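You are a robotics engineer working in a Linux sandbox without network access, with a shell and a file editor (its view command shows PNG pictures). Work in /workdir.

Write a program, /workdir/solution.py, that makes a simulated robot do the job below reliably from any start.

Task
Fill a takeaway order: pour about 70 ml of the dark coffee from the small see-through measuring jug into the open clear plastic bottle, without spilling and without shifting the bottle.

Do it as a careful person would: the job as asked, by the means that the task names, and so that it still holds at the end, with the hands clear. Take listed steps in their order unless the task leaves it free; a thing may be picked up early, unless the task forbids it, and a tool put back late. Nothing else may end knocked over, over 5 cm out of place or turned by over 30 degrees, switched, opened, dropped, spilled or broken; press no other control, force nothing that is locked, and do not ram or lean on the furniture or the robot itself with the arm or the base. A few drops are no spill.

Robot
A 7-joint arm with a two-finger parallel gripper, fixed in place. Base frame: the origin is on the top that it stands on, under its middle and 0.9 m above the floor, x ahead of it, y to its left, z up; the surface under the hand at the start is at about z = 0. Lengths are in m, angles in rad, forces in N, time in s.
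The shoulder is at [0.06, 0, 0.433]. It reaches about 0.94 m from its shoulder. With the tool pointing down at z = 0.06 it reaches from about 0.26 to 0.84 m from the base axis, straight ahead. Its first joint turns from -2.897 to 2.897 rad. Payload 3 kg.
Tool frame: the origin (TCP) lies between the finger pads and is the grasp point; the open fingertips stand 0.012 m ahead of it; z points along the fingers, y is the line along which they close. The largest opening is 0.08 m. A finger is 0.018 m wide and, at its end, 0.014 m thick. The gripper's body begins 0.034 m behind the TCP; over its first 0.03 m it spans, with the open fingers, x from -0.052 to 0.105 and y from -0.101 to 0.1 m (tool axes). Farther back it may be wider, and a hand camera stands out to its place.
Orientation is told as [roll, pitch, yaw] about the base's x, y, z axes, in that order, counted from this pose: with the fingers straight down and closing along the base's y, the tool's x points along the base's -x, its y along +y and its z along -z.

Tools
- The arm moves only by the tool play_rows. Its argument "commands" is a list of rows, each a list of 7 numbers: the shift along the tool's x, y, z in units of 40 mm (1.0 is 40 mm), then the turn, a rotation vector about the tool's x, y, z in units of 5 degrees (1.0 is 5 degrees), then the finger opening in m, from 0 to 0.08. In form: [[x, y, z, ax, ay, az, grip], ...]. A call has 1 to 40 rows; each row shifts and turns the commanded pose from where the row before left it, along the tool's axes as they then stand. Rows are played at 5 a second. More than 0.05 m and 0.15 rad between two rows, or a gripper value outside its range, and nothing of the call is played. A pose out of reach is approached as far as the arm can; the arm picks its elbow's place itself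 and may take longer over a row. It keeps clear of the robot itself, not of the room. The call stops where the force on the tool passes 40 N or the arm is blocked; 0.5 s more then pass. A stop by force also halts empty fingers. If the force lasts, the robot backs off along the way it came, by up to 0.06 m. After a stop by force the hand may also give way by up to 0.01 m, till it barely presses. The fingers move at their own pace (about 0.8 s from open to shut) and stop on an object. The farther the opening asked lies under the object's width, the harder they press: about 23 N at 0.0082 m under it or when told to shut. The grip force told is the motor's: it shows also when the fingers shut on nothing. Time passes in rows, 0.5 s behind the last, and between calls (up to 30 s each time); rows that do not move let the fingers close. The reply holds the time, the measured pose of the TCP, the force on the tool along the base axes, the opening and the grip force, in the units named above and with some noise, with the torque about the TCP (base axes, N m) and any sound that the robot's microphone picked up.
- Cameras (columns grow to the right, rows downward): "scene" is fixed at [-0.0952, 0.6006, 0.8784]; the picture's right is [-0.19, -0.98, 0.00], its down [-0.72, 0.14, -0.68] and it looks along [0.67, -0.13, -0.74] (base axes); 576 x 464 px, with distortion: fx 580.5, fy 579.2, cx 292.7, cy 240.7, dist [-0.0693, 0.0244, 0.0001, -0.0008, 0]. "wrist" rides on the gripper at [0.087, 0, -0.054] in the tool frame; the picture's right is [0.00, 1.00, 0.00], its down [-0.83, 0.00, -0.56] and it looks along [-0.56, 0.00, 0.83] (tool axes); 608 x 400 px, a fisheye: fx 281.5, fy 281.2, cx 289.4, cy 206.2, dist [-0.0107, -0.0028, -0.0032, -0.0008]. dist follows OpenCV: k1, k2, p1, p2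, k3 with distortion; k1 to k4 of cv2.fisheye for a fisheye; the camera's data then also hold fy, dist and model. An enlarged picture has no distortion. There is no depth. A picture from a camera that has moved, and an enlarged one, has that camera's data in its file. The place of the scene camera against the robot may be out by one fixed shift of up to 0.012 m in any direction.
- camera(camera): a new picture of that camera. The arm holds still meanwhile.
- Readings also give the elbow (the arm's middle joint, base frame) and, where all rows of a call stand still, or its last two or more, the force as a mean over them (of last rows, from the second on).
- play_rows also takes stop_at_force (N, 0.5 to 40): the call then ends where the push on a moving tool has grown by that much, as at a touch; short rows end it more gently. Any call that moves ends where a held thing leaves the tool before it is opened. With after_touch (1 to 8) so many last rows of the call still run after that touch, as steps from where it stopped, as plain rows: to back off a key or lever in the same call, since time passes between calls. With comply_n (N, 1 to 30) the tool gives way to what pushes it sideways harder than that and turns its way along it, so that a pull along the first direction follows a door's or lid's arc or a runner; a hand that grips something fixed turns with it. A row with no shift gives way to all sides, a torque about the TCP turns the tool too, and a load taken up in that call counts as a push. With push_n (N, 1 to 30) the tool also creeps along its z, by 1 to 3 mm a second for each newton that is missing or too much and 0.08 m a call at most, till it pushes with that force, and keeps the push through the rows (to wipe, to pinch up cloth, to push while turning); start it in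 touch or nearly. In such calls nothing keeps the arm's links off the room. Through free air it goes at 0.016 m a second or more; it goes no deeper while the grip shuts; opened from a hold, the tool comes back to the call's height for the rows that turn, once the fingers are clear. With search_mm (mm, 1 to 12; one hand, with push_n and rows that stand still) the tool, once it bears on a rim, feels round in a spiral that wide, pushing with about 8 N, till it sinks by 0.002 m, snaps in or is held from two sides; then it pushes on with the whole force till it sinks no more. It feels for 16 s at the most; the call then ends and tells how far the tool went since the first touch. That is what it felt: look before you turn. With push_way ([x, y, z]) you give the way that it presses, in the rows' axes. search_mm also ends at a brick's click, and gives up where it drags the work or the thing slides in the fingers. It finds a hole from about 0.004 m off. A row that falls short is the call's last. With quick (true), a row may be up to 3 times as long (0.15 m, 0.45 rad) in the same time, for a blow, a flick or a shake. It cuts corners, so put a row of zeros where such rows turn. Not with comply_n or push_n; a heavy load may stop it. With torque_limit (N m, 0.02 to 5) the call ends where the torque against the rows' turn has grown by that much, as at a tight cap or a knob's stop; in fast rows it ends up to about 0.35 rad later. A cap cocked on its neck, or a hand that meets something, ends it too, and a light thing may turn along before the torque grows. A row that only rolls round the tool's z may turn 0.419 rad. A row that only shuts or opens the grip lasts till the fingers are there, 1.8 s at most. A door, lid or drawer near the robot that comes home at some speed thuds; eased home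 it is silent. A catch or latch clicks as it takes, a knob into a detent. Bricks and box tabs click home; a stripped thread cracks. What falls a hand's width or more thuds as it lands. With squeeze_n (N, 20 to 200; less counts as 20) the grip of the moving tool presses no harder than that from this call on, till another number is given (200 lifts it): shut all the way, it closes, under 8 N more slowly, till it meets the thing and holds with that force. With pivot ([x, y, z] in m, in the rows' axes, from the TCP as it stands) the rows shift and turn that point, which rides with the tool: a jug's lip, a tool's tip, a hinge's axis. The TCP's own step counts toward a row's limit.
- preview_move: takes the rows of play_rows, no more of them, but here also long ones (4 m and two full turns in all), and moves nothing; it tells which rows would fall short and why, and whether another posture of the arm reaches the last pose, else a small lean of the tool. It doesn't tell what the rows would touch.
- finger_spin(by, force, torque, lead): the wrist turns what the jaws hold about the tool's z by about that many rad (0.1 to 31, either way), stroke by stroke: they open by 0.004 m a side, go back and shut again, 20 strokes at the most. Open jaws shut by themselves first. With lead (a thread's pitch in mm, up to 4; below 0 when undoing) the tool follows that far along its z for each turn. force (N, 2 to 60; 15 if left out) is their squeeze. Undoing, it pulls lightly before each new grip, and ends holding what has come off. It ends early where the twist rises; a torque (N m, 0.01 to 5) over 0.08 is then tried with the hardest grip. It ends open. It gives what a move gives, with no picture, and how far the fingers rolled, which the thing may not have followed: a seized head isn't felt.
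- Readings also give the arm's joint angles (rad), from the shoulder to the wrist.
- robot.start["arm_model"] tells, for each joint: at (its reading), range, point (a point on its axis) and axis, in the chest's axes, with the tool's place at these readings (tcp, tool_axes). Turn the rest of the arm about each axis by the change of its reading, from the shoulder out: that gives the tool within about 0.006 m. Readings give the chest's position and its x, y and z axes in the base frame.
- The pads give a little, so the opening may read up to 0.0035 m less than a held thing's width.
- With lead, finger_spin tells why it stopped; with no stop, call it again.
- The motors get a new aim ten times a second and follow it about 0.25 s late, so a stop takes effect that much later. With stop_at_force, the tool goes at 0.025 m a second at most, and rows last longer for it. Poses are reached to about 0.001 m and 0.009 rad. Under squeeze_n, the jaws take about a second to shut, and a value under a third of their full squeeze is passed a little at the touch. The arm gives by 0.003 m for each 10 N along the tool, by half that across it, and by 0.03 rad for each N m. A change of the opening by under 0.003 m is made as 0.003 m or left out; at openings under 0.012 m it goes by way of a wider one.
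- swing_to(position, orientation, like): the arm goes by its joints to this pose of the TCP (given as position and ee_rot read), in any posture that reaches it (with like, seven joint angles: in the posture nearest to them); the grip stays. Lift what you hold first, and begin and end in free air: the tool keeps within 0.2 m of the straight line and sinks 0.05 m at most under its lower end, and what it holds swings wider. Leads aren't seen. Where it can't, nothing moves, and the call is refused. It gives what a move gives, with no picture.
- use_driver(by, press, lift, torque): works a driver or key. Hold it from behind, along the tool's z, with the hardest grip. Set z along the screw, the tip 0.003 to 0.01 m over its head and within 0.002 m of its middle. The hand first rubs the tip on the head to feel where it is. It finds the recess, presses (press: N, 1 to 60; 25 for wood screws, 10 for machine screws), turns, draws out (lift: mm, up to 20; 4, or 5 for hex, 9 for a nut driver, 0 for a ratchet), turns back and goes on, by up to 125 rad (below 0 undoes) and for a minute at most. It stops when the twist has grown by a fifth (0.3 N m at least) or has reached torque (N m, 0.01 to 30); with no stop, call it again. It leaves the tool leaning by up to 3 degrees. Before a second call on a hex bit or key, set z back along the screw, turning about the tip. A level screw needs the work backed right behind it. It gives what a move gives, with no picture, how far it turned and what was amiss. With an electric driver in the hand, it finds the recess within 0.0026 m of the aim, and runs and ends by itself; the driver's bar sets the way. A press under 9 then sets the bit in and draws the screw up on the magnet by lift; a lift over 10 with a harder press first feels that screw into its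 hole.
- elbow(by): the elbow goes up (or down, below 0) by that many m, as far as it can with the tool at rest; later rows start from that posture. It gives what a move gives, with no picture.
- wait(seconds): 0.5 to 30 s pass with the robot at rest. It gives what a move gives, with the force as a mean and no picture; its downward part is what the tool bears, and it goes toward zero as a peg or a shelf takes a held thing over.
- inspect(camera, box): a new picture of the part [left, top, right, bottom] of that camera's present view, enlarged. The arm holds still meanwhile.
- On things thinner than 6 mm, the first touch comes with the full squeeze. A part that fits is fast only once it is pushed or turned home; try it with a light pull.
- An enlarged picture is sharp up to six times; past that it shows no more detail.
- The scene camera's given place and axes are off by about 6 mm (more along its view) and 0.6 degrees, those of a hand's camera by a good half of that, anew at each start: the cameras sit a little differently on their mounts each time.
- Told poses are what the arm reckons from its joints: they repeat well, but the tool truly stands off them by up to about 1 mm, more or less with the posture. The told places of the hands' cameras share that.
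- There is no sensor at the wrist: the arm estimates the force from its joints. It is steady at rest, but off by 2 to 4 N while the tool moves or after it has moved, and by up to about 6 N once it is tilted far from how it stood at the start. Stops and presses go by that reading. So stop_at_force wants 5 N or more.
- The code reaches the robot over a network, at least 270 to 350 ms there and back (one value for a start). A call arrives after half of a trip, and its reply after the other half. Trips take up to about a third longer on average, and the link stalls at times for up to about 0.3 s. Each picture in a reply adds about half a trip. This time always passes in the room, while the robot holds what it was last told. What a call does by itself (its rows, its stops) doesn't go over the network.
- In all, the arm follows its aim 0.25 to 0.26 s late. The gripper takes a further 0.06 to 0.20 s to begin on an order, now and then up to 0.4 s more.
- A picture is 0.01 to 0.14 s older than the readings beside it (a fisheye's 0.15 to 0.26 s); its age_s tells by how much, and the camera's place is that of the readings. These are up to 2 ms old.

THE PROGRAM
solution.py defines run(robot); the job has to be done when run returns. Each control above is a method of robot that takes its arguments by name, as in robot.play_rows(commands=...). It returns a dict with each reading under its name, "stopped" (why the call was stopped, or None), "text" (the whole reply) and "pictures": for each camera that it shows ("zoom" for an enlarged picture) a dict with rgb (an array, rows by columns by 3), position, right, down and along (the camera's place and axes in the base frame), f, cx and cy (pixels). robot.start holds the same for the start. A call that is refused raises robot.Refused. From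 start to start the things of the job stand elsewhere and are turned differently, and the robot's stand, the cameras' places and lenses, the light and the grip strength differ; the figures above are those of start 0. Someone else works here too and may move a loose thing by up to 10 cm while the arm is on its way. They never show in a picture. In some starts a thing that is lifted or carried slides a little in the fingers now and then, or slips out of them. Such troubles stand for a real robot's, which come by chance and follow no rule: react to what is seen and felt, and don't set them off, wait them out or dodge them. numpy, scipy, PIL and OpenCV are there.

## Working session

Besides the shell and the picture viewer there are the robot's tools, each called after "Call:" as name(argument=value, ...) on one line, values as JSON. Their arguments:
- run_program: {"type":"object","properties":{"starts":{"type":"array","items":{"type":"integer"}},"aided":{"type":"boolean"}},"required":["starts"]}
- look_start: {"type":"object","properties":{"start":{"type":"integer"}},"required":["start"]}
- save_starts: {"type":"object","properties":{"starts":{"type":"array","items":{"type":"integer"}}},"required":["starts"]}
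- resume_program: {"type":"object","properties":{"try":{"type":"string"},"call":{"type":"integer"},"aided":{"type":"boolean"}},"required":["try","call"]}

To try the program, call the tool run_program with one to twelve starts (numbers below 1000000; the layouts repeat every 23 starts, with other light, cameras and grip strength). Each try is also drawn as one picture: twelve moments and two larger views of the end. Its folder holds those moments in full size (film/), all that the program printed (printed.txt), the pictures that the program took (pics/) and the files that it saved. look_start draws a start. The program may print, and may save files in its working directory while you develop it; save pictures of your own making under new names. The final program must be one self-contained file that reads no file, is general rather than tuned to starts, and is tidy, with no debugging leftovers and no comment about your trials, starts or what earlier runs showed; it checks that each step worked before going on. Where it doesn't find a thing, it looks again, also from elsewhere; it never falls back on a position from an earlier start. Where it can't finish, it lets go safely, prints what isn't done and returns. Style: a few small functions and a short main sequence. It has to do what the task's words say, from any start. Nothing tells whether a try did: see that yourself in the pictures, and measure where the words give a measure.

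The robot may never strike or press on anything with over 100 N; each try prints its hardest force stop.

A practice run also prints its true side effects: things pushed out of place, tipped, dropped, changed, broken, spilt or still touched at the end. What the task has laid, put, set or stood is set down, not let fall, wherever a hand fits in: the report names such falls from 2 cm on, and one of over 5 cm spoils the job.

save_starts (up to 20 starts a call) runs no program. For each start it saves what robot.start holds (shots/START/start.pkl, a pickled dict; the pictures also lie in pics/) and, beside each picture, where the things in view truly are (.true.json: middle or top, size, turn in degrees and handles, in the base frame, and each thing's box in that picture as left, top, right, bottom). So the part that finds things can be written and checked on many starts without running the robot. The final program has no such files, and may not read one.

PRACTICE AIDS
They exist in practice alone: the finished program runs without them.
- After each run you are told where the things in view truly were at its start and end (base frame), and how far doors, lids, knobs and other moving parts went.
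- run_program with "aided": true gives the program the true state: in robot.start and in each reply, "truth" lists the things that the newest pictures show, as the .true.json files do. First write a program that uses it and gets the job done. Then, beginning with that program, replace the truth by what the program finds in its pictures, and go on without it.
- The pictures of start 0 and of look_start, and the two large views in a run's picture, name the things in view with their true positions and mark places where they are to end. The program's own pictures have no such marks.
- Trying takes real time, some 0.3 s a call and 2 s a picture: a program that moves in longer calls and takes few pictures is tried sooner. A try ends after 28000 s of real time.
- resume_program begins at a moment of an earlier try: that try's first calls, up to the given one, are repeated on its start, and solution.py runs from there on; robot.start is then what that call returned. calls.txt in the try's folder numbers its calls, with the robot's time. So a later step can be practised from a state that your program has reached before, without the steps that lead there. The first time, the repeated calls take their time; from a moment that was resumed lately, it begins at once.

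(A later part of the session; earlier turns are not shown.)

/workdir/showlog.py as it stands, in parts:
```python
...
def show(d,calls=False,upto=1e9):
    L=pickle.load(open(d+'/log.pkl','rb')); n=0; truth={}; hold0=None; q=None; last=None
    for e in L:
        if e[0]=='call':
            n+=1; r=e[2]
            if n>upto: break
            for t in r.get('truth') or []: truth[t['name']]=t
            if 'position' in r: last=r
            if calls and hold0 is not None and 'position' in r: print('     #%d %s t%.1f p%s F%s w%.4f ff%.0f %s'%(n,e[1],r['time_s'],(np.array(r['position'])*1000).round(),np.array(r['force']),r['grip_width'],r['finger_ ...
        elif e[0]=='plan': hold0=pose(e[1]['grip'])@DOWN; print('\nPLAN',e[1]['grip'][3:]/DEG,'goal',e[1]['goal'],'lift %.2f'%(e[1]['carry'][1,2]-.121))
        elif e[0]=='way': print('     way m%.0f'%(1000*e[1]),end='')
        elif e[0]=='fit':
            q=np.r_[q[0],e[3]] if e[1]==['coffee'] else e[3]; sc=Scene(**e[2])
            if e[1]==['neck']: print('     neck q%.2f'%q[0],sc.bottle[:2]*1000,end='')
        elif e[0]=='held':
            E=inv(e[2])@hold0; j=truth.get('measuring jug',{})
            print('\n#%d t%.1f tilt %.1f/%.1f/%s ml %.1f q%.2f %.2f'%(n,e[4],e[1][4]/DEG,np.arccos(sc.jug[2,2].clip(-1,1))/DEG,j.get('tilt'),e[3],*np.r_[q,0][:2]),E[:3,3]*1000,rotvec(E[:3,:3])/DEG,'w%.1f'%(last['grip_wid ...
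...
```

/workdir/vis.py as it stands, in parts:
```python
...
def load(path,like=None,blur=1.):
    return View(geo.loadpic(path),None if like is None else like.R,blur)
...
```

Call:
run_program(starts=[1010,10,20,1012,1016], aided=true)

```text
start 1010: the program ran to its end; ended at 214 s after 130 calls; force stops 0; side effects: none; picture: runs/044_start1010/film.png
truly, at the start (base frame, m): measuring jug middle [0.195, 0.492, 0.061], turned -140.0 degrees; takeaway bottle middle [0.195, 0.663, 0.084], turned 0.0 degrees
truly, at the end (base frame, m): measuring jug middle [0.196, 0.493, 0.061], turned -140.0 degrees; takeaway bottle middle [0.195, 0.663, 0.084], turned 0.0 degrees; waffle iron lid middle [0.361, 0.182, 0.227], turned to -0.0 degrees (shut 0.0, open 86.0)
truly, parts that move: waffle iron lid turns from 0 (shut) to 86 (open) degrees: -0 at the start, -0 to -0 on the way, -0 at the end; waffle heat dial turns from 0 (shut) to 210 (open) degrees: 0 at the start, 0 to 0 on the way, 0 at the end; blender speed dial turns from 0 (shut) to 120 (open) degrees: 0 at the start, 0 to 0 on the way, 0 at the end
t53 pour  [-21. -45.] s10 m35 ml 103
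Poured about 69 ml; the jug is back in its place.

start 10: the program ran to its end; ended at 460 s after 242 calls; force stops 0; side effects: none; picture: runs/044_start10/film.png
truly, at the start (base frame, m): measuring jug middle [0.399, 0.466, 0.061], turned -177.0 degrees; takeaway bottle middle [0.143, 0.691, 0.084], turned 136.0 degrees
truly, at the end (base frame, m): measuring jug middle [0.399, 0.469, 0.061], turned -179.0 degrees; takeaway bottle middle [0.143, 0.691, 0.084], turned 136.0 degrees; waffle iron lid middle [0.361, 0.232, 0.227], turned to -0.0 degrees (shut 0.0, open 86.0); pastry brush middle [0.587, 0.293, 0.319], turned 12.0 degrees; butter lump middle [0.547, 0.229, 0.31], turned -90.0 degrees; steel dish middle [0.552, 0.252, 0.3], turned -90.0 degrees; waffle iron middle [0.392, 0.232, 0.14], turned -90.0 degrees
truly, parts that move: waffle iron lid turns from 0 (shut) to 86 (open) degrees: -0 at the start, -0 to -0 on the way, -0 at the end; waffle heat dial turns from 0 (shut) to 210 (open) degrees: 0 at the start, 0 to 0 on the way, 0 at the end; blender hood turns from 0 (shut) to 98 (open) degrees: -0 at the start, -0 to -0 on the way, -0 at the end; drive coupling turns from 0 (shut) to 360 (open) degrees: 0 at the start, 0 to 0 on the way, 0 at the end; frothing disc turns from 0 (shut) to 360 (open) degrees: 0 at the start, 0 to 0 on the way, 0 at the end
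t57 move rim [221. -10.] s10 m23 ml 112
t188 pour  [  0. -39.] s21 m35 ml 112
t340 move rim [-47. -23.] s9 m29 ml 47
Poured about 65 ml; the jug is back in its place.

start 20: the program ran to its end; ended at 826 s after 464 calls; force stops 0; side effects: none; picture: runs/044_start20/film.png
truly, at the start (base frame, m): measuring jug middle [0.174, 0.49, 0.061], turned -61.0 degrees; takeaway bottle middle [0.194, 0.802, 0.084], turned 21.0 degrees
truly, at the end (base frame, m): measuring jug middle [0.174, 0.494, 0.061], turned -60.0 degrees; takeaway bottle middle [0.194, 0.802, 0.084], turned 21.0 degrees; waffle iron lid middle [0.361, 0.182, 0.227], turned to -0.0 degrees (shut 0.0, open 86.0)
truly, parts that move: waffle iron lid turns from 0 (shut) to 86 (open) degrees: -0 at the start, -0 to -0 on the way, -0 at the end; blender hood turns from 0 (shut) to 98 (open) degrees: -0 at the start, -0 to -0 on the way, -0 at the end; waffle heat dial turns from 0 (shut) to 210 (open) degrees: 0 at the start, 0 to 0 on the way, 0 at the end; top counter unit drawer slides from 0 (shut) to 475 (open) mm: 0 at the start, 0 to 0 on the way, 0 at the end; blender speed dial turns from 0 (shut) to 120 (open) degrees: 0 at the start, 0 to 0 on the way, 0 at the end; pulse key slides from 0 (shut) to 2 (open) mm: -0 at the start, -0 to -0 on the way, -0 at the end; frothing disc turns from 0 (shut) to 360 (open) degrees: 0 at the start, 0 to 0 on the way, 0 at the end; drive coupling turns from 0 (shut) to 360 (open) degrees: 0 at the start, 0 to 0 on the way, 0 at the end
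t41 move rim [159.  -7.] s17 m35 ml 105
t162 pour  [ 21. -51.] s10 m35 ml 105
Looking again, since the jug has slipped in the fingers.
t258 pour  [  0. -72.] s9 m21 ml 107
Looking again, since a move was stopped: stopped in row 10: the held thing left the tool; the commanded pose is now the measured one.
t355 pour  [  0. -72.] s10 m23 ml 107
Looking again, since the jug has slipped in the fingers.
t469 pour  [  0. -72.] s9 m23 ml 107
Looking again, since the jug has slipped in the fingers.
t558 pour  [  0. -72.] s10 m23 ml 107
t720 move rim [-184.   -7.] s17 m35 ml 35
Poured about 70 ml; the jug is back in its place.

start 1012: the program ran to its end; ended at 496 s after 283 calls; force stops 0; side effects: none; picture: runs/044_start1012/film.png
truly, at the start (base frame, m): measuring jug middle [0.397, 0.777, 0.061], turned 177.0 degrees; takeaway bottle middle [0.515, 0.65, 0.084], turned -141.0 degrees; waffle iron lid middle [0.361, 0.232, 0.227], turned to -0.0 degrees (shut 0.0, open 86.0); butter lump middle [0.547, 0.229, 0.31], turned -90.0 degrees; steel dish middle [0.552, 0.252, 0.3], turned -90.0 degrees; pastry brush middle [0.587, 0.293, 0.319], turned 12.0 degrees; waffle iron middle [0.392, 0.232, 0.14], turned -90.0 degrees; waffle heat dial middle [0.182, 0.331, 0.064], turned to 0.0 degrees (shut 0.0, open 210.0)
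truly, at the end (base frame, m): measuring jug middle [0.397, 0.778, 0.061], turned 177.0 degrees; takeaway bottle middle [0.515, 0.65, 0.084], turned -141.0 degrees; waffle iron lid middle [0.361, 0.232, 0.227], turned to -0.0 degrees (shut 0.0, open 86.0); pastry brush middle [0.587, 0.293, 0.319], turned 12.0 degrees; butter lump middle [0.547, 0.229, 0.31], turned -90.0 degrees; steel dish middle [0.552, 0.252, 0.3], turned -90.0 degrees
truly, parts that move: waffle iron lid turns from 0 (shut) to 86 (open) degrees: -0 at the start, -0 to -0 on the way, -0 at the end; waffle heat dial turns from 0 (shut) to 210 (open) degrees: 0 at the start, 0 to 0 on the way, 0 at the end; blender hood turns from 0 (shut) to 98 (open) degrees: -0 at the start, -0 to -0 on the way, -0 at the end; blender speed dial turns from 0 (shut) to 120 (open) degrees: 0 at the start, 0 to 0 on the way, 0 at the end; frothing disc turns from 0 (shut) to 360 (open) degrees: 0 at the start, 0 to 0 on the way, 0 at the end; drive coupling turns from 0 (shut) to 360 (open) degrees: 0 at the start, 0 to 0 on the way, 0 at the end
t51 pour  [ 22. -43.] s6 m26 ml 117
Looking again, since the jug has slipped in the fingers.
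t141 pour  [ 21. -43.] s7 m28 ml 117
Looking again, since the jug has slipped in the fingers.
t236 pour  [ 22. -44.] s7 m28 ml 117
t399 move  [ 51. -48.] s11 m30 ml 52
Poured about 66 ml; the jug is back in its place.

start 1016: the program ran to its end; ended at 522 s after 281 calls; force stops 3, the hardest at 40 N; side effects: none; picture: runs/044_start1016/film.png
truly, at the start (base frame, m): measuring jug middle [0.189, 0.581, 0.061], turned 133.0 degrees; takeaway bottle middle [0.443, 0.538, 0.084], turned 73.0 degrees; waffle heat dial middle [0.182, 0.281, 0.064], turned to 0.0 degrees (shut 0.0, open 210.0)
truly, at the end (base frame, m): measuring jug middle [0.189, 0.579, 0.061], turned 134.0 degrees; takeaway bottle middle [0.443, 0.538, 0.084], turned 73.0 degrees; waffle iron lid middle [0.361, 0.182, 0.227], turned to -0.0 degrees (shut 0.0, open 86.0)
truly, parts that move: waffle heat dial turns from 0 (shut) to 210 (open) degrees: 0 at the start, 0 to 0 on the way, 0 at the end; waffle iron lid turns from 0 (shut) to 86 (open) degrees: -0 at the start, -0 to -0 on the way, -0 at the end; blender speed dial turns from 0 (shut) to 120 (open) degrees: 0 at the start, 0 to 0 on the way, 0 at the end; frothing disc turns from 0 (shut) to 360 (open) degrees: 0 at the start, 0 to 0 on the way, 0 at the end; drive coupling turns from 0 (shut) to 360 (open) degrees: 0 at the start, 0 to 0 on the way, 0 at the end; blender hood turns from 0 (shut) to 98 (open) degrees: -0 at the start, -0 to -0 on the way, -0 at the end
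t40 pour  [  0. -23.] s18 m35 ml 102
Looking again, since the arm fell short of its goal.
t150 move rim [-53.  -7.] s17 m35 ml 105
t267 pour  [  0. -41.] s18 m35 ml 105
t422 move  [  0. -43.] s21 m35 ml 34
Poured about 72 ml; the jug is back in its place.
```

```bash
cd /workdir; OMP_NUM_THREADS=1 python showlog.py runs/044_start1016 c 80 | cut -c1-260
```

```text
Traceback (most recent call last):
  File "/workdir/showlog.py", line 20, in <module>
    if __name__=='__main__': show(sys.argv[1],len(sys.argv)>2,int(sys.argv[2]) if len(sys.argv)>2 else 1e9)
                                                              ~~~^^^^^^^^^^^^^
ValueError: invalid literal for int() with base 10: 'c'
```

```bash
cd /workdir && OMP_NUM_THREADS=1 python showlog.py runs/044_start20 | cut -c1-150 | awk '/tilt (6|7)[0-9]/{next}1'; OMP_NUM_THREADS=1 python showlog.py runs/044_start1012 | cut -c1-150 | awk '/tilt (6|7)[0-9]/{next}1'
```

```text
     neck q0.15 [171.7 773.9]     neck q0.15 [167.1 781.1]     neck q0.16 [162.9 795.8]     neck q0.18 [165.7 806. ]     neck q0.23 [166.5 812.8]     
PLAN [159.2  -6.9] goal [ 0.2  0.5  0.  -0.1  0. ] lift 0.02
     way m35
#39 t87.3 tilt 0.0/4.0/4 ml 112.9 q0.59 0.50 [1.8 0.6 0.8] [-4.3  0.6 -0.2] w4.3 dJ [2. 0. 0.]     neck q0.78 [198.9 797.4]     way m35
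#42 t90.3 tilt 0.0/0.4/1 ml 113.2 q0.61 0.49 [1.8 0.4 0.8] [-4.2  0.8 -0.1] w4.3 dJ [ 2. -0. -0.]     neck q0.77 [198.9 797.4]     way m35
#45 t98.2 tilt 0.0/0.5/1 ml 116.2 q0.66 0.39 [1.8 0.2 0.8] [-4.6  1.1 -0. ] w4.3 dJ [-0. -3.  0.]     neck q0.77 [198.9 797.4]     way m35
#48 t106.0 tilt 0.0/0.5/1 ml 111.4 q0.63 0.49 [ 1.7 -0.4  0.6] [-4.3  0.5 -0.1] w4.3 dJ [-2. -3. -0.]     neck q0.76 [198.9 797.4]     way m35
#51 t108.5 tilt 0.0/0.1/0 ml 111.8 q0.63 0.48 [ 1.9 -0.4  0.8] [-4.4  0.4 -0.1] w4.3 dJ [-2. -3.  0.]     neck q0.76 [198.9 797.4]     way m35     nec
PLAN [ 20.7 -51.3] goal None lift 0.02
     way m35
#98 t191.3 tilt 0.0/0.6/0 ml 104.3 q0.72 0.70 [-0.8  0.  -0.3] [-0.1  0.6 -1.1] w9.6 dJ [ 0. -0. -1.]     neck q0.77 [198.9 797.4]     way m35
#101 t193.8 tilt 0.0/0.2/1 ml 104.4 q0.72 0.70 [-0.9  0.1 -0. ] [-0.1  0.6 -1. ] w9.6 dJ [ 1. -1. -1.]     neck q0.77 [198.9 797.4]     way m35
#104 t198.6 tilt 0.1/0.1/1 ml 104.9 q0.73 0.70 [-1.   0.2  0.3] [-0.   0.7 -1.3] w9.6 dJ [ 1. -0. -1.]     neck q0.78 [198.9 797.4]     way m35
#107 t203.5 tilt 0.0/8.1/8 ml 108.3 q0.71 0.60 [-9.   0.4  4.8] [-3.5 -7.6 -1.2] w9.8 dJ [ 0. -1. -1.]     way m32     neck q0.15 [171.9 773.3]     ne
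PLAN [  0.  -71.5] goal None lift 0.02
     way m35
#152 t288.9 tilt 0.0/0.3/0 ml 108.8 q0.72 0.49 [ 0.9  0.1 -0.3] [-0.3  0.3  0. ] w9.6 dJ [-1. -0.  1.]     neck q0.78 [198.9 797.4]     way m35
#155 t291.3 tilt 0.0/0.1/0 ml 108.6 q0.72 0.49 [ 1.1  0.2 -0.5] [ 0.1  0.2 -0.2] w9.6 dJ [-2.  0.  0.]     neck q0.77 [198.9 797.4]     way m35
#158 t295.4 tilt 1.4/5.8/6 ml 109.3 q0.68 0.46 [ 1.3  0.2 -0.4] [ 0.1 -4.1 -0.5] w9.6 dJ [-1. -0.  0.]     neck q0.77 [198.9 797.4]     way m35
#161 t302.1 tilt 2.7/5.7/6 ml 108.6 q0.68 0.44 [-0.1  0.2  0.9] [ 0.2 -7.3 -0.1] w9.6 dJ [ 0.  1. -1.]     neck q0.77 [198.9 797.4]     way m35     ne
PLAN [  0.  -71.6] goal None lift 0.02
     way m35
#206 t385.6 tilt 0.0/0.3/0 ml 108.0 q0.73 0.50 [0.  0.  0.1] [-0.3  0.   0.2] w9.6 dJ [-0.  0. -0.]     neck q0.78 [198.9 797.4]     way m35
#209 t388.1 tilt 0.0/0.3/0 ml 108.2 q0.73 0.50 [ 0.1  0.1 -0.3] [-0.4  0.1  0.2] w9.6 dJ [-1. -0. -0.]     neck q0.78 [198.9 797.4]     way m35
#212 t391.8 tilt 1.5/6.0/5 ml 112.6 q0.70 0.49 [ 0.9  0.1 -1.7] [-0.3 -4.5  0.1] w9.6 dJ [-1. -1.  1.]     neck q0.77 [198.9 797.4]     way m34
#215 t398.5 tilt 2.9/2.8/2 ml 111.2 q0.68 0.48 [-0.2  0.1 -0.5] [-0.2 -4.3 -0.2] w9.6 dJ [-1. -1. -0.]     neck q0.77 [198.9 797.4]     way m35
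#218 t402.2 tilt 8.7/11.9/12 ml 107.1 q0.68 0.51 [-0.9  0.1  0.7] [-0.1 -7.6 -0. ] w9.6 dJ [-0.  0. -1.]     neck q0.77 [198.9 797.4]     way m35
#221 t408.6 tilt 45.0/45.5/45 ml 102.6 q0.61 0.67 [-0.   0.2 -0.2] [-0.1 -8.4  0. ] w9.6 dJ [-1. -0. -0.]
#224 t417.0 tilt 2.9/5.9/6 ml 108.4 q0.68 0.50 [-1.   0.2  0.8] [ -0.2 -11.5  -0.1] w9.6 dJ [ 0.  1. -1.]     way m35     neck q0.15 [172.5 772.6]    
PLAN [  0.  -71.6] goal None lift 0.02
     way m35
#268 t501.5 tilt 0.0/0.6/0 ml 108.3 q0.70 0.50 [ 1.1  0.  -0.7] [-0.3 -0.5  0.4] w9.6 dJ [-1. -1.  0.]     neck q0.77 [198.9 797.4]     way m35
#271 t504.0 tilt 0.0/0.2/0 ml 104.2 q0.71 0.62 [-22.7  -0.8  -4.7] [ 0.  -0.5  0.5] w9.6 dJ [-1. -0. -0.]     way m35     neck q0.15 [171.9 773.5]    
PLAN [  0.  -71.6] goal None lift 0.02
     way m35
#315 t591.0 tilt 0.0/0.2/0 ml 104.3 q0.69 0.50 [-0.8  0.1  0.7] [-0.5  0.1 -0.1] w9.6 dJ [ 0.  0. -1.]     neck q0.77 [198.9 797.4]     way m35
#318 t593.5 tilt 0.0/4.6/4 ml 109.5 q0.69 0.48 [ 0.5  0.  -0.8] [-0.1 -4.8  0. ] w9.6 dJ [-1. -1.  1.]     neck q0.78 [198.9 797.4]     way m35
#321 t599.6 tilt 0.3/0.3/0 ml 109.8 q0.69 0.49 [-0.1  0.  -0.2] [ 0.  -4.5 -0.1] w9.6 dJ [-1. -0.  0.]     neck q0.77 [198.9 797.4]     way m35
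#324 t602.3 tilt 0.5/0.3/0 ml 109.5 q0.68 0.49 [-0.1  0.1 -0.4] [ 0.  -4.6 -0.1] w9.6 dJ [-1. -1. -0.]     neck q0.77 [198.9 797.4]     way m35
#327 t606.8 tilt 12.9/13.0/13 ml 107.6 q0.68 0.55 [ 0.2  0.  -0.6] [-0.2 -5.   0. ] w9.6 dJ [-1. -1.  0.]     neck q0.77 [198.9 797.4]     way m35
#330 t612.5 tilt 45.0/45.6/45 ml 104.4 q0.60 0.67 [ 0.4  0.2 -0.2] [-0.3 -5.5  0.2] w9.6 dJ [-1. -1.  0.]     neck q0.77 [198.9 797.4]
#361 t655.3 tilt 45.0/44.5/44 ml 30.0 q0.60 0.74 [-3.3  0.2  3.2] [-0.2 -1.2 -0.2] w9.1 dJ [-1. -1. -0.]
#364 t664.0 tilt 0.5/0.4/0 ml 34.7 q0.68 0.37 [-3.3  0.3  3.5] [-0.1 -0.5 -0.2] w9.1 dJ [-1.  1. -0.]
#366 t666.2 tilt 0.3/0.7/1 ml 35.7 q0.68 0.39 [-3.6  0.3  3.5] [ 0.1 -0.6 -0.1] w9.1 dJ [-1.  0. -1.]
#368 t668.4 tilt 0.0/0.2/0 ml 34.8 q0.69 0.35 [-3.2  0.3  3.3] [-0.1 -0.7  0. ] w9.1 dJ [-1.  0.  0.]
#370 t670.4 tilt 0.0/0.2/0 ml 36.3 q0.69 0.35 [-2.9  0.3  2.9] [ 0.2 -0.9 -0.1] w9.1 dJ [-0.  0. -1.]     way m35     neck q0.15 [172.  773.2]     nec
PLAN [-183.7   -6.9] goal [0.2 0.5 0.  2.1 0. ] lift 0.02
     way m35
#414 t754.3 tilt 0.0/3.4/2 ml 48.7 q0.61 0.52 [ 0.3 -0.8  0.9] [ 4.8  2.  -3.6] w3.6 dJ [-3. -2. -2.]     neck q0.77 [198.9 797.4]     way m35
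#417 t757.4 tilt 0.0/0.8/1 ml 52.2 q0.60 0.48 [ 1.3 -1.   0.6] [ 5.1  2.6 -3.6] w3.4 dJ [-4. -2. -1.]     neck q0.77 [198.9 797.4]     way m35
#420 t763.1 tilt 0.0/0.5/2 ml 52.0 q0.61 0.51 [ 1.2 -1.3  0.1] [ 5.5  2.6 -3.8] w3.4 dJ [-2. -3. -1.]     neck q0.78 [198.9 797.4]     way m35
#423 t768.8 tilt 0.0/1.2/2 ml 39.9 q0.55 0.57 [ 1.1 -1.2 -0.6] [ 4.7  1.6 -3.8] w3.4 dJ [-0. -3.  0.]     neck q0.78 [198.9 797.4]     way m35
#426 t771.4 tilt 0.0/0.6/1 ml 47.1 q0.58 0.56 [ 0.4 -0.7  0.9] [ 5.4  2.2 -3.5] w3.4 dJ [-1. -3. -1.]     neck q0.78 [198.9 797.4]     way m35     nec
     neck q0.19 [479.  627.6]     neck q0.19 [479.1 627.4]     neck q0.20 [476.8 640. ]     neck q0.16 [477.8 648.8]     neck q0.20 [488.3 666.9]     
PLAN [ 22.2 -42.9] goal None lift 0.02
     way m33
#43 t82.1 tilt 0.0/0.7/1 ml 115.7 q0.73 0.93 [-0.4  0.   0.7] [-0.   0.5 -1.5] w9.7 dJ [-1. -0. -0.]     neck q0.73 [512.5 640.1]     way m35
#46 t85.1 tilt 0.0/4.5/5 ml 113.4 q0.75 0.93 [-10.9  -0.1   7.9] [ 0.9 -3.2 -5.8] w10.1 dJ [-1. -0. -1.]     way m35     neck q0.20 [479.  627.1]     
PLAN [ 21.2 -43.1] goal None lift 0.02
     way m28
#91 t170.4 tilt 0.0/0.5/0 ml 115.3 q0.73 0.93 [-0.   0.1 -0.5] [-1.2  0.3  0.2] w9.7 dJ [-1. -0. -1.]     neck q0.73 [512.6 640.1]     way m35
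#94 t173.3 tilt 0.0/0.2/0 ml 115.7 q0.73 0.93 [-0.4  0.1 -0.1] [-1.1  0.3  0. ] w9.7 dJ [-1. -0. -0.]     neck q0.73 [512.6 640.1]     way m35
#97 t177.3 tilt 0.1/0.3/0 ml 115.0 q0.71 0.93 [-0.1  0.2 -0.6] [-1.2  0.3  0.1] w9.7 dJ [-1. -0. -0.]     neck q0.73 [512.6 640.1]     way m32
#100 t181.4 tilt 0.0/4.4/5 ml 112.4 q0.74 0.93 [-13.5   0.1   6.7] [  6.6  -4.2 -10. ] w9.7 dJ [-1.  0. -1.]     way m21     neck q0.19 [479.5 626.1] 
PLAN [ 21.7 -43.8] goal None lift 0.02
     way m31
#145 t266.6 tilt 0.0/0.2/0 ml 115.1 q0.70 0.92 [-0.   0.1  0. ] [-0.5  0.4 -0.3] w9.7 dJ [-1. -0. -0.]     neck q0.73 [512.5 640.1]     way m35
#148 t269.4 tilt 0.0/0.1/0 ml 115.1 q0.70 0.92 [ 0.2  0.2 -0.2] [-0.6  0.3 -0.2] w9.7 dJ [-1.  0. -1.]     neck q0.73 [512.5 640.1]     way m35
#151 t272.7 tilt 0.3/0.4/1 ml 114.8 q0.69 0.92 [-0.6  0.2  0.4] [-0.5  0.2 -0.4] w9.7 dJ [-0.  0. -0.]     neck q0.73 [512.6 640.1]     way m29
#154 t275.9 tilt 0.6/1.0/1 ml 114.3 q0.68 0.92 [-0.   0.2 -0.5] [-0.6  0.2 -0.3] w9.7 dJ [-1. -0. -0.]     neck q0.73 [512.5 640.1]     way m29
#157 t279.6 tilt 1.1/0.9/1 ml 114.9 q0.69 0.92 [-0.1  0.4  0.2] [-0.7  0.2 -0.3] w9.7 dJ [-0. -0.  0.]     neck q0.73 [512.5 640.1]     way m30
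#160 t286.8 tilt 45.0/45.2/45 ml 111.6 q0.58 0.93 [0.1 0.4 0.3] [-0.8 -0.1 -0.9] w9.7 dJ [-1. -0. -1.]
#184 t324.2 tilt 45.0/44.3/44 ml 44.8 q0.57 0.93 [ 2.3 -1.4  3.9] [ 3.1  0.1 -4.7] w9.4 dJ [-1.  1. -1.]
#187 t336.4 tilt 0.6/2.8/3 ml 49.3 q0.70 0.70 [ 1.6 -1.4  4.7] [ 3.5 -2.4 -4.3] w9.4 dJ [-0.  1. -1.]
#189 t339.1 tilt 0.3/0.2/0 ml 49.3 q0.70 0.70 [ 1.4 -1.4  5.3] [ 3.4 -2.3 -4.4] w9.4 dJ [-1.  1.  0.]
#191 t342.0 tilt 0.0/0.4/1 ml 49.4 q0.71 0.70 [ 1.8 -1.3  4.4] [ 3.5 -2.6 -4.5] w9.4 dJ [-0. -0. -1.]
#193 t344.2 tilt 0.0/0.2/0 ml 49.9 q0.71 0.70 [ 1.5 -1.3  4.6] [ 3.7 -2.4 -4.6] w9.4 dJ [-0.  0. -1.]     way m28     neck q0.20 [479.7 626. ]     nec
PLAN [ 51.4 -48.2] goal [ 0.4  0.8  0.  -0.   0. ] lift 0.02
     way m35
#238 t430.2 tilt 0.0/0.3/1 ml 52.9 q0.72 0.74 [ 0.5 -0.1 -0.6] [-1.5  0.  -1.1] w9.4 dJ [-1.  0.  0.]     neck q0.72 [512.6 640.1]     way m35
#241 t433.0 tilt 0.0/0.4/0 ml 53.5 q0.73 0.74 [ 0.3 -0.1 -0.5] [-1.5  0.  -1.2] w9.4 dJ [-1. -0.  0.]     neck q0.72 [512.6 640.1]     way m35
#244 t436.4 tilt 0.0/0.4/1 ml 53.3 q0.72 0.76 [ 0.7 -0.  -0.2] [-1.6 -0.1 -0.8] w9.4 dJ [-1.  0.  0.]     neck q0.72 [512.6 640.1]     way m35
#247 t439.8 tilt 0.0/0.0/0 ml 52.6 q0.72 0.77 [ 0.6 -0.1 -1. ] [-1.1 -0.1 -1.2] w9.4 dJ [-1. -0.  0.]     neck q0.72 [512.6 640.1]     way m34
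#250 t442.7 tilt 0.0/0.3/1 ml 56.5 q0.73 0.76 [ 1.3 -0.1 -0.8] [-1.5 -0.2 -1. ] w9.4 dJ [-0. -0. -0.]     neck q0.72 [512.5 640.1]     way m26     nec
```

```bash
cd /workdir && sed -i "s/if e\[1\]==\['neck'\]: print/if e[1]==['neck'] and hold0 is not None and e[3][0]>.45 and calls: print/" showlog.py; OMP_NUM_THREADS=1 python showlog.py runs/044_start1016 80 | cut -c1-260; OMP_NUM_THREADS=1 python - <<'E'
from lib import *
L=pickle.load(open('runs/044_start1016/log.pkl','rb')); n=0
for e in L:
    if e[0]=='call':
        n+=1; r=e[2]
        if 34<n<66 and 'position' in r:
            j={t['name']:t for t in r.get('truth') or []}.get('measuring jug',{})
            print(n,e[1],np.round(r['position'],3),np.round(r['joint angles'],2),r['stopped'],j.get('centre'),j.get('tilt'))
    if e[0]=='plan' and n<66: print(e[1])
E
```

```text
PLAN [  0. -23.] goal None lift 0.02
     #26 play_rows t56.1 p[172. 457. 503.] F[ 1.9  0.  -0.2] w0.0237 ff0 
     #27 swing_to t57.6 p[170. 525. 448.] F[ 0.3 -2.6  0.6] w0.0237 ff0 
     #28 swing_to t59.2 p[160. 585. 372.] F[ 0.4 -0.7  0.9] w0.0237 ff0 
     #29 swing_to t61.4 p[141. 629. 284.] F[ 1.5 -1.8  1. ] w0.0237 ff0 
     #31 play_rows t63.7 p[140. 629. 186.] F[-0.7 -1.4 -1.9] w0.0237 ff0 
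     #33 play_rows t65.9 p[141. 628. 136.] F[ 1.2 -2.1 -0.4] w0.0237 ff0 
     #35 play_rows t68.6 p[153. 619.  99.] F[ 0.4 -1.8 -0.5] w0.0237 ff0 
     #36 play_rows t70.1 p[153. 619.  99.] F[ 0.3 -1.7 -0.2] w0.0098 ff29 
     way m35     #38 play_rows t72.3 p[153. 618. 114.] F[ 1.  -1.9 -1.2] w0.0098 ff29 

#39 t72.3 tilt 0.0/0.1/0 ml 100.6 q0.63 0.93 [-0.2  0.  -0.2] [-0.3 -0.1  0.5] w9.8 dJ [-1.  1. -0.]     way m35     #40 play_rows t74.3 p[152. 619. 119.] F[ 0.1 -2.4 -1.2] w0.0098 ff30 

#41 t74.3 tilt 0.0/0.4/0 ml 100.7 q0.63 0.93 [0.4 0.  0.3] [-0.3 -0.   0.7] w9.8 dJ [-1.  0.  0.]     way m35     #42 play_rows t77.7 p[248. 653. 122.] F[-0.1 -2.3 -2.2] w0.0098 ff28 

#43 t77.7 tilt 1.3/1.6/2 ml 98.7 q0.63 0.93 [ 0.3  0.  -0.2] [-0.2 -0.   0.6] w9.8 dJ [-1.  1. -0.]     way m35     #44 play_rows t81.1 p[342. 684. 124.] F[-1.3 -2.9 -2.9] w0.0098 ff29 

#45 t81.1 tilt 2.3/1.9/2 ml 100.1 q0.60 0.93 [-0.2  0.   0.4] [-0.2  0.2  0.7] w9.8 dJ [-1.  1. -1.]     way m35     #46 play_rows t84.3 p[345. 680. 206.] F[-0.5 -0.9 -2.2] w0.0098 ff30 

#47 t84.3 tilt 5.7/5.7/6 ml 100.9 q0.59 0.93 [-0.1 -0.   0.4] [-0.3 -0.1  0.2] w9.8 dJ [-1.  1. -1.]     way m35     #48 play_rows t90.3 p[381. 628. 263.] F[ 1.3 -0.6 -1.9] w0.0098 ff29 

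#49 t90.3 tilt 45.0/45.1/45 ml 99.9 q0.54 0.93 [ 0.5 -0.   1. ] [-0.3 -0.1  0.4] w9.8 dJ [-1.  1. -0.]     #50 play_rows t98.5 p[400. 600. 274.] F[ 1.3 -0.4 -0.8] w0.0098 ff29 

#51 t98.5 tilt 65.6/65.7/66 ml 99.9 q0.45 0.88 [ 0.5 -0.   1. ] [-0.3 -0.1  0.4] w9.8 dJ [-2.  2. -1.]     #52 play_rows t106.4 p[345. 680. 205.] F[ 2.1 -2.1 -1.7] w0.0098 ff29 
     #53 play_rows t109.0 p[342. 685. 126.] F[-0.4 -1.5 -2. ] w0.0098 ff29 

#54 t109.0 tilt 2.3/2.8/3 ml 101.1 q0.60 0.93 [-0.1  0.   0.9] [-0.2 -0.4  0.7] w9.8 dJ [-1.  0. -0.]     way m3     #55 play_rows t111.8 p[340. 690.  99.] F[ 1.1 -3.7  0.8] w0.0098 ff29 
     #56 play_rows t113.4 p[340. 690.  99.] F[ 1.2 -3.7  1.3] w0.0238 ff0 
     #57 play_rows t115.0 p[334. 697. 123.] F[-0.3 -1.1  0.1] w0.0238 ff0 
     #58 swing_to t117.1 p[546. 545. 273.] F[-5.6 -0.9  1. ] w0.0238 ff0 the force on the tool passed its limit at 40 N (the readings are from after the stop); the commanded pose is now the measured one
     #59 swing_to t118.6 p[546. 536. 286.] F[-3.7 -2.2  2. ] w0.0238 ff0 the force on the tool passed its limit at 40 N (the readings are from after the stop); the commanded pose is now the measured one
     #60 swing_to t120.2 p[545. 509. 330.] F[-4.7 -2.   1.7] w0.0238 ff0 the force on the tool passed its limit at 40 N (the readings are from after the stop); the commanded pose is now the measured one
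     #61 swing_to t122.9 p[336. 380. 503.] F[ 0.4 -0.8  1.4] w0.0238 ff0 
     #62 play_rows t125.0 p[336. 380. 503.] F[-0.3 -0.8  0.7] w0.0800 ff0 
     #64 swing_to t127.4 p[206. 447. 503.] F[ 2.4 -1.6  0.8] w0.0800 ff0 
     #66 swing_to t129.8 p[ 60. 469. 503.] F[ 2.1 -0.8 -0.9] w0.0800 ff0 
     #68 swing_to t133.2 p[303. 402. 503.] F[ 0.3 -2.3  0.3] w0.0800 ff0 
     neck q0.65 [430.6 520.4]     neck q0.65 [430.6 520.4]     neck q0.65 [430.6 520.4]     neck q0.65 [430.6 520.4]     neck q0.65 [430.7 520.4]     #70 swing_to t136.0 p[303. 402. 503.] F[-0.1 -2.2  0.1] w0.0800 ff0 
     #73 swing_to t142.0 p[333. 543. 500.] F[-0.1 -1.   0.3] w0.0800 ff0 
     #76 swing_to t144.4 p[387. 453. 500.] F[ 1.   0.6 -0.2] w0.0800 ff0 
     #79 swing_to t150.5 p[271. 420. 503.] F[ 0.6 -0.2 -1.2] w0.0800 ff0 

PLAN [-52.6  -7. ] goal [ 0.4  0.7  0.  -0.   0. ] lift 0.02
     #80 play_rows t180.8 p[271. 420. 503.] F[ 0.7 -0.4 -1.4] w0.0237 ff0 
{'score': np.float64(0.018092165977713313), 'margin': np.float64(0.035), 'origin': array([ 0.199,  0.569,  0.   , -0.8  ,  0.   ]), 'grip': array([-0.068,  0.   ,  0.099,  0.   , -0.401]), 'rise': np.float64(0.14725478138148498), 'posture': array([ 1.692,  0.587, -0.206,  1.607, -0.192,  1.237, -0.749]), 'carry': array([[ 0.232,  0.536,  0.136, -0.8  ,  0.   ],
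       [ 0.232,  0.536,  0.141, -0.8  ,  0.   ],
       [ 0.321,  0.564,  0.141, -0.89 ,  0.023],
       [ 0.408,  0.588,  0.141, -0.968,  0.039],
       [ 0.411,  0.583,  0.215, -0.968,  0.1  ]]), 'goal': None}
35 play_rows [0.153 0.619 0.099] [ 1.61  0.88 -0.14  1.61 -0.22  0.94 -0.66] None [0.189, 0.581, 0.061] 0
36 play_rows [0.153 0.619 0.099] [ 1.61  0.88 -0.14  1.61 -0.22  0.94 -0.66] None [0.189, 0.581, 0.061] 0
38 play_rows [0.153 0.618 0.114] [ 1.61  0.85 -0.14  1.63 -0.23  0.96 -0.67] None [0.189, 0.58, 0.076] 0
40 play_rows [0.152 0.619 0.119] [ 1.61  0.84 -0.14  1.63 -0.23  0.97 -0.69] None [0.188, 0.581, 0.081] 0
42 play_rows [0.248 0.653 0.122] [ 1.49  0.97 -0.17  1.38 -0.18  1.04 -0.78] None [0.281, 0.613, 0.083] 2
44 play_rows [0.342 0.684 0.124] [ 1.33  1.22 -0.16  0.9  -0.14  1.25 -0.87] None [0.372, 0.642, 0.084] 2
46 play_rows [0.345 0.68  0.206] [ 1.32  1.   -0.14  1.09 -0.14  1.24 -0.9 ] None [0.374, 0.64, 0.163] 6
48 play_rows [0.381 0.628 0.263] [ 0.9   0.61  0.17  1.71  0.39  0.7  -1.43] None [0.388, 0.619, 0.199] 45
50 play_rows [0.4   0.6   0.274] [ 0.6   0.59  0.39  1.8   0.81  0.7  -1.88] None [0.394, 0.609, 0.21] 66
52 play_rows [0.345 0.68  0.205] [ 1.32  1.   -0.15  1.08 -0.13  1.24 -0.89] None [0.373, 0.64, 0.162] 6
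53 play_rows [0.342 0.685 0.126] [ 1.32  1.21 -0.15  0.91 -0.16  1.24 -0.86] None [0.372, 0.644, 0.086] 3
55 play_rows [0.34  0.69  0.099] [ 1.32  1.41 -0.16  0.61 -0.17  1.39 -0.85] None [0.37, 0.647, 0.062] 0
56 play_rows [0.34  0.69  0.099] [ 1.32  1.42 -0.16  0.6  -0.17  1.39 -0.85] None [0.37, 0.647, 0.061] 0
57 play_rows [0.334 0.697 0.123] [ 1.33  1.45 -0.18  0.48 -0.13  1.48 -0.87] None [0.37, 0.647, 0.061] 0
58 swing_to [0.546 0.545 0.273] [ 0.97  0.98 -0.16  0.94 -0.03  1.49 -0.78] the force on the tool passed its limit at 40 N (the readings are from after the stop); the commanded pose is now the measured one [0.37, 0.647, 0.061] 0
59 swing_to [0.546 0.536 0.286] [ 0.96  0.92 -0.16  1.01 -0.02  1.47 -0.75] the force on the tool passed its limit at 40 N (the readings are from after the stop); the commanded pose is now the measured one [0.37, 0.647, 0.061] 0
60 swing_to [0.545 0.509 0.33 ] [ 0.95  0.76 -0.17  1.18 -0.    1.44 -0.68] the force on the tool passed its limit at 40 N (the readings are from after the stop); the commanded pose is now the measured one [0.37, 0.647, 0.061] 0
61 swing_to [0.336 0.38  0.503] [ 0.92 -0.28  0.02  2.19  0.01  1.23 -0.01] None [0.37, 0.647, 0.061] 0
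62 play_rows [0.336 0.38  0.503] [ 0.92 -0.28  0.02  2.19  0.01  1.23 -0.01] None [0.37, 0.647, 0.061] 0
64 swing_to [0.206 0.447 0.503] [ 1.21 -0.28  0.04  2.19  0.01  1.23 -0.01] None [0.37, 0.647, 0.061] 0
```

```bash
cd /workdir && OMP_NUM_THREADS=1 python showlog.py runs/044_start20 | cut -c1-130 | awk '/^#3[3-6]/'; OMP_NUM_THREADS=1 python showlog.py runs/044_start1012 | cut -c1-130 | awk '/^#1[6-8]/'; OMP_NUM_THREADS=1 python v_fin.py runs/044_start20 runs/044_start1012 runs/044_start1016 runs/044_start10
```

```text
#330 t612.5 tilt 45.0/45.6/45 ml 104.4 q0.60 0.67 [ 0.4  0.2 -0.2] [-0.3 -5.5  0.2] w9.6 dJ [-1. -1.  0.]
#333 t618.6 tilt 65.1/61.7/61 ml 88.0 q0.57 0.77 [-2.2  0.2  3.4] [-0.1 -2.   0.4] w9.4 dJ [-1. -0.  0.]
#335 t621.3 tilt 66.4/66.7/66 ml 81.8 q0.58 0.79 [-2.2  0.2  3.4] [-0.1 -2.   0.4] w9.4 dJ [0. 1. 0.]
#337 t623.8 tilt 67.7/67.6/67 ml 83.5 q0.58 0.76 [-2.2  0.2  3.4] [-0.1 -2.   0.4] w9.4 dJ [-1. -0. -0.]
#339 t626.6 tilt 69.0/69.0/68 ml 83.9 q0.58 0.64 [-2.2  0.2  3.4] [-0.1 -2.   0.4] w9.4 dJ [-1. -0. -1.]
#341 t629.1 tilt 70.3/70.2/69 ml 81.2 q0.58 0.70 [-2.2  0.2  3.4] [-0.1 -2.   0.4] w9.4 dJ [-1. -0.  0.]
#343 t631.6 tilt 71.6/71.6/70 ml 67.1 q0.58 0.74 [-2.2  0.2  3.4] [-0.1 -2.   0.4] w9.4 dJ [-0.  0.  1.]
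#345 t634.1 tilt 72.9/72.6/72 ml 59.4 q0.58 0.73 [-2.2  0.2  3.4] [-0.1 -2.   0.4] w9.4 dJ [-1. -1. -1.]
#347 t636.7 tilt 74.2/74.1/73 ml 51.9 q0.58 0.69 [-2.2  0.2  3.4] [-0.1 -2.   0.4] w9.4 dJ [-0. -0. -0.]
#349 t639.2 tilt 75.5/75.5/74 ml 39.2 q0.57 0.74 [-2.2  0.2  3.4] [-0.1 -2.   0.4] w9.4 dJ [-1.  0.  0.]
#351 t641.5 tilt 76.3/76.5/75 ml 34.1 q0.59 0.72 [-2.2  0.2  3.4] [-0.1 -2.   0.4] w9.4 dJ [-1. -1.  1.]
#353 t643.6 tilt 77.0/76.9/76 ml 29.1 q0.59 0.72 [-2.2  0.2  3.4] [-0.1 -2.   0.4] w9.4 dJ [-0. -0.  0.]
#355 t645.8 tilt 77.7/77.6/77 ml 25.7 q0.59 0.71 [-2.2  0.2  3.4] [-0.1 -2.   0.4] w9.4 dJ [-1. -0. -0.]
#357 t647.9 tilt 78.4/78.6/78 ml 24.3 q0.60 0.73 [-2.2  0.2  3.4] [-0.1 -2.   0.4] w9.4 dJ [-1. -1. -0.]
#359 t650.0 tilt 79.1/79.1/78 ml 19.8 q0.60 0.68 [-2.2  0.2  3.4] [-0.1 -2.   0.4] w9.1 dJ [-1. -0. -0.]
#361 t655.3 tilt 45.0/44.5/44 ml 30.0 q0.60 0.74 [-3.3  0.2  3.2] [-0.2 -1.2 -0.2] w9.1 dJ [-1. -1. -0.]
#364 t664.0 tilt 0.5/0.4/0 ml 34.7 q0.68 0.37 [-3.3  0.3  3.5] [-0.1 -0.5 -0.2] w9.1 dJ [-1.  1. -0.]
#366 t666.2 tilt 0.3/0.7/1 ml 35.7 q0.68 0.39 [-3.6  0.3  3.5] [ 0.1 -0.6 -0.1] w9.1 dJ [-1.  0. -1.]
#368 t668.4 tilt 0.0/0.2/0 ml 34.8 q0.69 0.35 [-3.2  0.3  3.3] [-0.1 -0.7  0. ] w9.1 dJ [-1.  0.  0.]
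#160 t286.8 tilt 45.0/45.2/45 ml 111.6 q0.58 0.93 [0.1 0.4 0.3] [-0.8 -0.1 -0.9] w9.7 dJ [-1. -0. -1.]
#162 t292.4 tilt 64.3/65.2/64 ml 95.5 q0.58 0.82 [ 1.3 -1.2 -0.8] [ 0.9 -1.4 -2.6] w9.7 dJ [-1. -0.  1.]
#164 t295.4 tilt 65.6/66.0/65 ml 93.9 q0.58 0.85 [ 1.3 -1.2 -0.8] [ 0.9 -1.4 -2.6] w9.7 dJ [-1.  0.  0.]
#166 t298.1 tilt 66.9/66.9/66 ml 94.8 q0.59 0.76 [ 1.3 -1.2 -0.8] [ 0.9 -1.4 -2.6] w9.7 dJ [-1.  0.  1.]
#168 t300.9 tilt 68.2/68.2/67 ml 85.6 q0.59 0.79 [ 1.3 -1.2 -0.8] [ 0.9 -1.4 -2.6] w9.7 dJ [-1. -0.  1.]
#170 t303.6 tilt 69.5/69.2/68 ml 82.7 q0.59 0.79 [ 1.3 -1.2 -0.8] [ 0.9 -1.4 -2.6] w9.7 dJ [-1.  0.  1.]
#172 t306.5 tilt 70.8/71.3/70 ml 74.0 q0.60 0.65 [ 1.3 -1.2 -0.8] [ 0.9 -1.4 -2.6] w9.7 dJ [-2. -0.  1.]
#174 t309.3 tilt 72.1/71.9/71 ml 61.7 q0.59 0.73 [ 1.3 -1.2 -0.8] [ 0.9 -1.4 -2.6] w9.7 dJ [-2.  0.  1.]
#176 t312.0 tilt 73.4/73.4/72 ml 52.8 q0.61 0.61 [ 1.3 -1.2 -0.8] [ 0.9 -1.4 -2.6] w9.7 dJ [-1. -0.  1.]
#178 t314.5 tilt 74.4/74.5/73 ml 46.0 q0.60 0.72 [ 1.3 -1.2 -0.8] [ 0.9 -1.4 -2.6] w9.7 dJ [-1.  0.  1.]
#180 t316.8 tilt 75.1/74.8/74 ml 38.4 q0.60 0.71 [ 1.3 -1.2 -0.8] [ 0.9 -1.4 -2.6] w9.7 dJ [-1. -0.  1.]
#182 t319.1 tilt 75.8/75.6/75 ml 34.2 q0.59 0.66 [ 1.3 -1.2 -0.8] [ 0.9 -1.4 -2.6] w9.7 dJ [-1. -0.  1.]
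#184 t324.2 tilt 45.0/44.3/44 ml 44.8 q0.57 0.93 [ 2.3 -1.4  3.9] [ 3.1  0.1 -4.7] w9.4 dJ [-1.  1. -1.]
#187 t336.4 tilt 0.6/2.8/3 ml 49.3 q0.70 0.70 [ 1.6 -1.4  4.7] [ 3.5 -2.4 -4.3] w9.4 dJ [-0.  1. -1.]
#189 t339.1 tilt 0.3/0.2/0 ml 49.3 q0.70 0.70 [ 1.4 -1.4  5.3] [ 3.4 -2.3 -4.4] w9.4 dJ [-1.  1.  0.]
044_start20 jug 105 -> 36 = 70 ml;  bottle level 33.0 mm = 76 ml (edge 0.097)
044_start1012 jug 117 -> 52 = 66 ml;  bottle level 29.5 mm = 67 ml (edge 0.096)
044_start1016 jug 102 -> 29 = 72 ml;  bottle level 33.5 mm = 77 ml (edge 0.092)
044_start10 jug 112 -> 47 = 65 ml;  bottle level 30.5 mm = 69 ml (edge 0.100)
```

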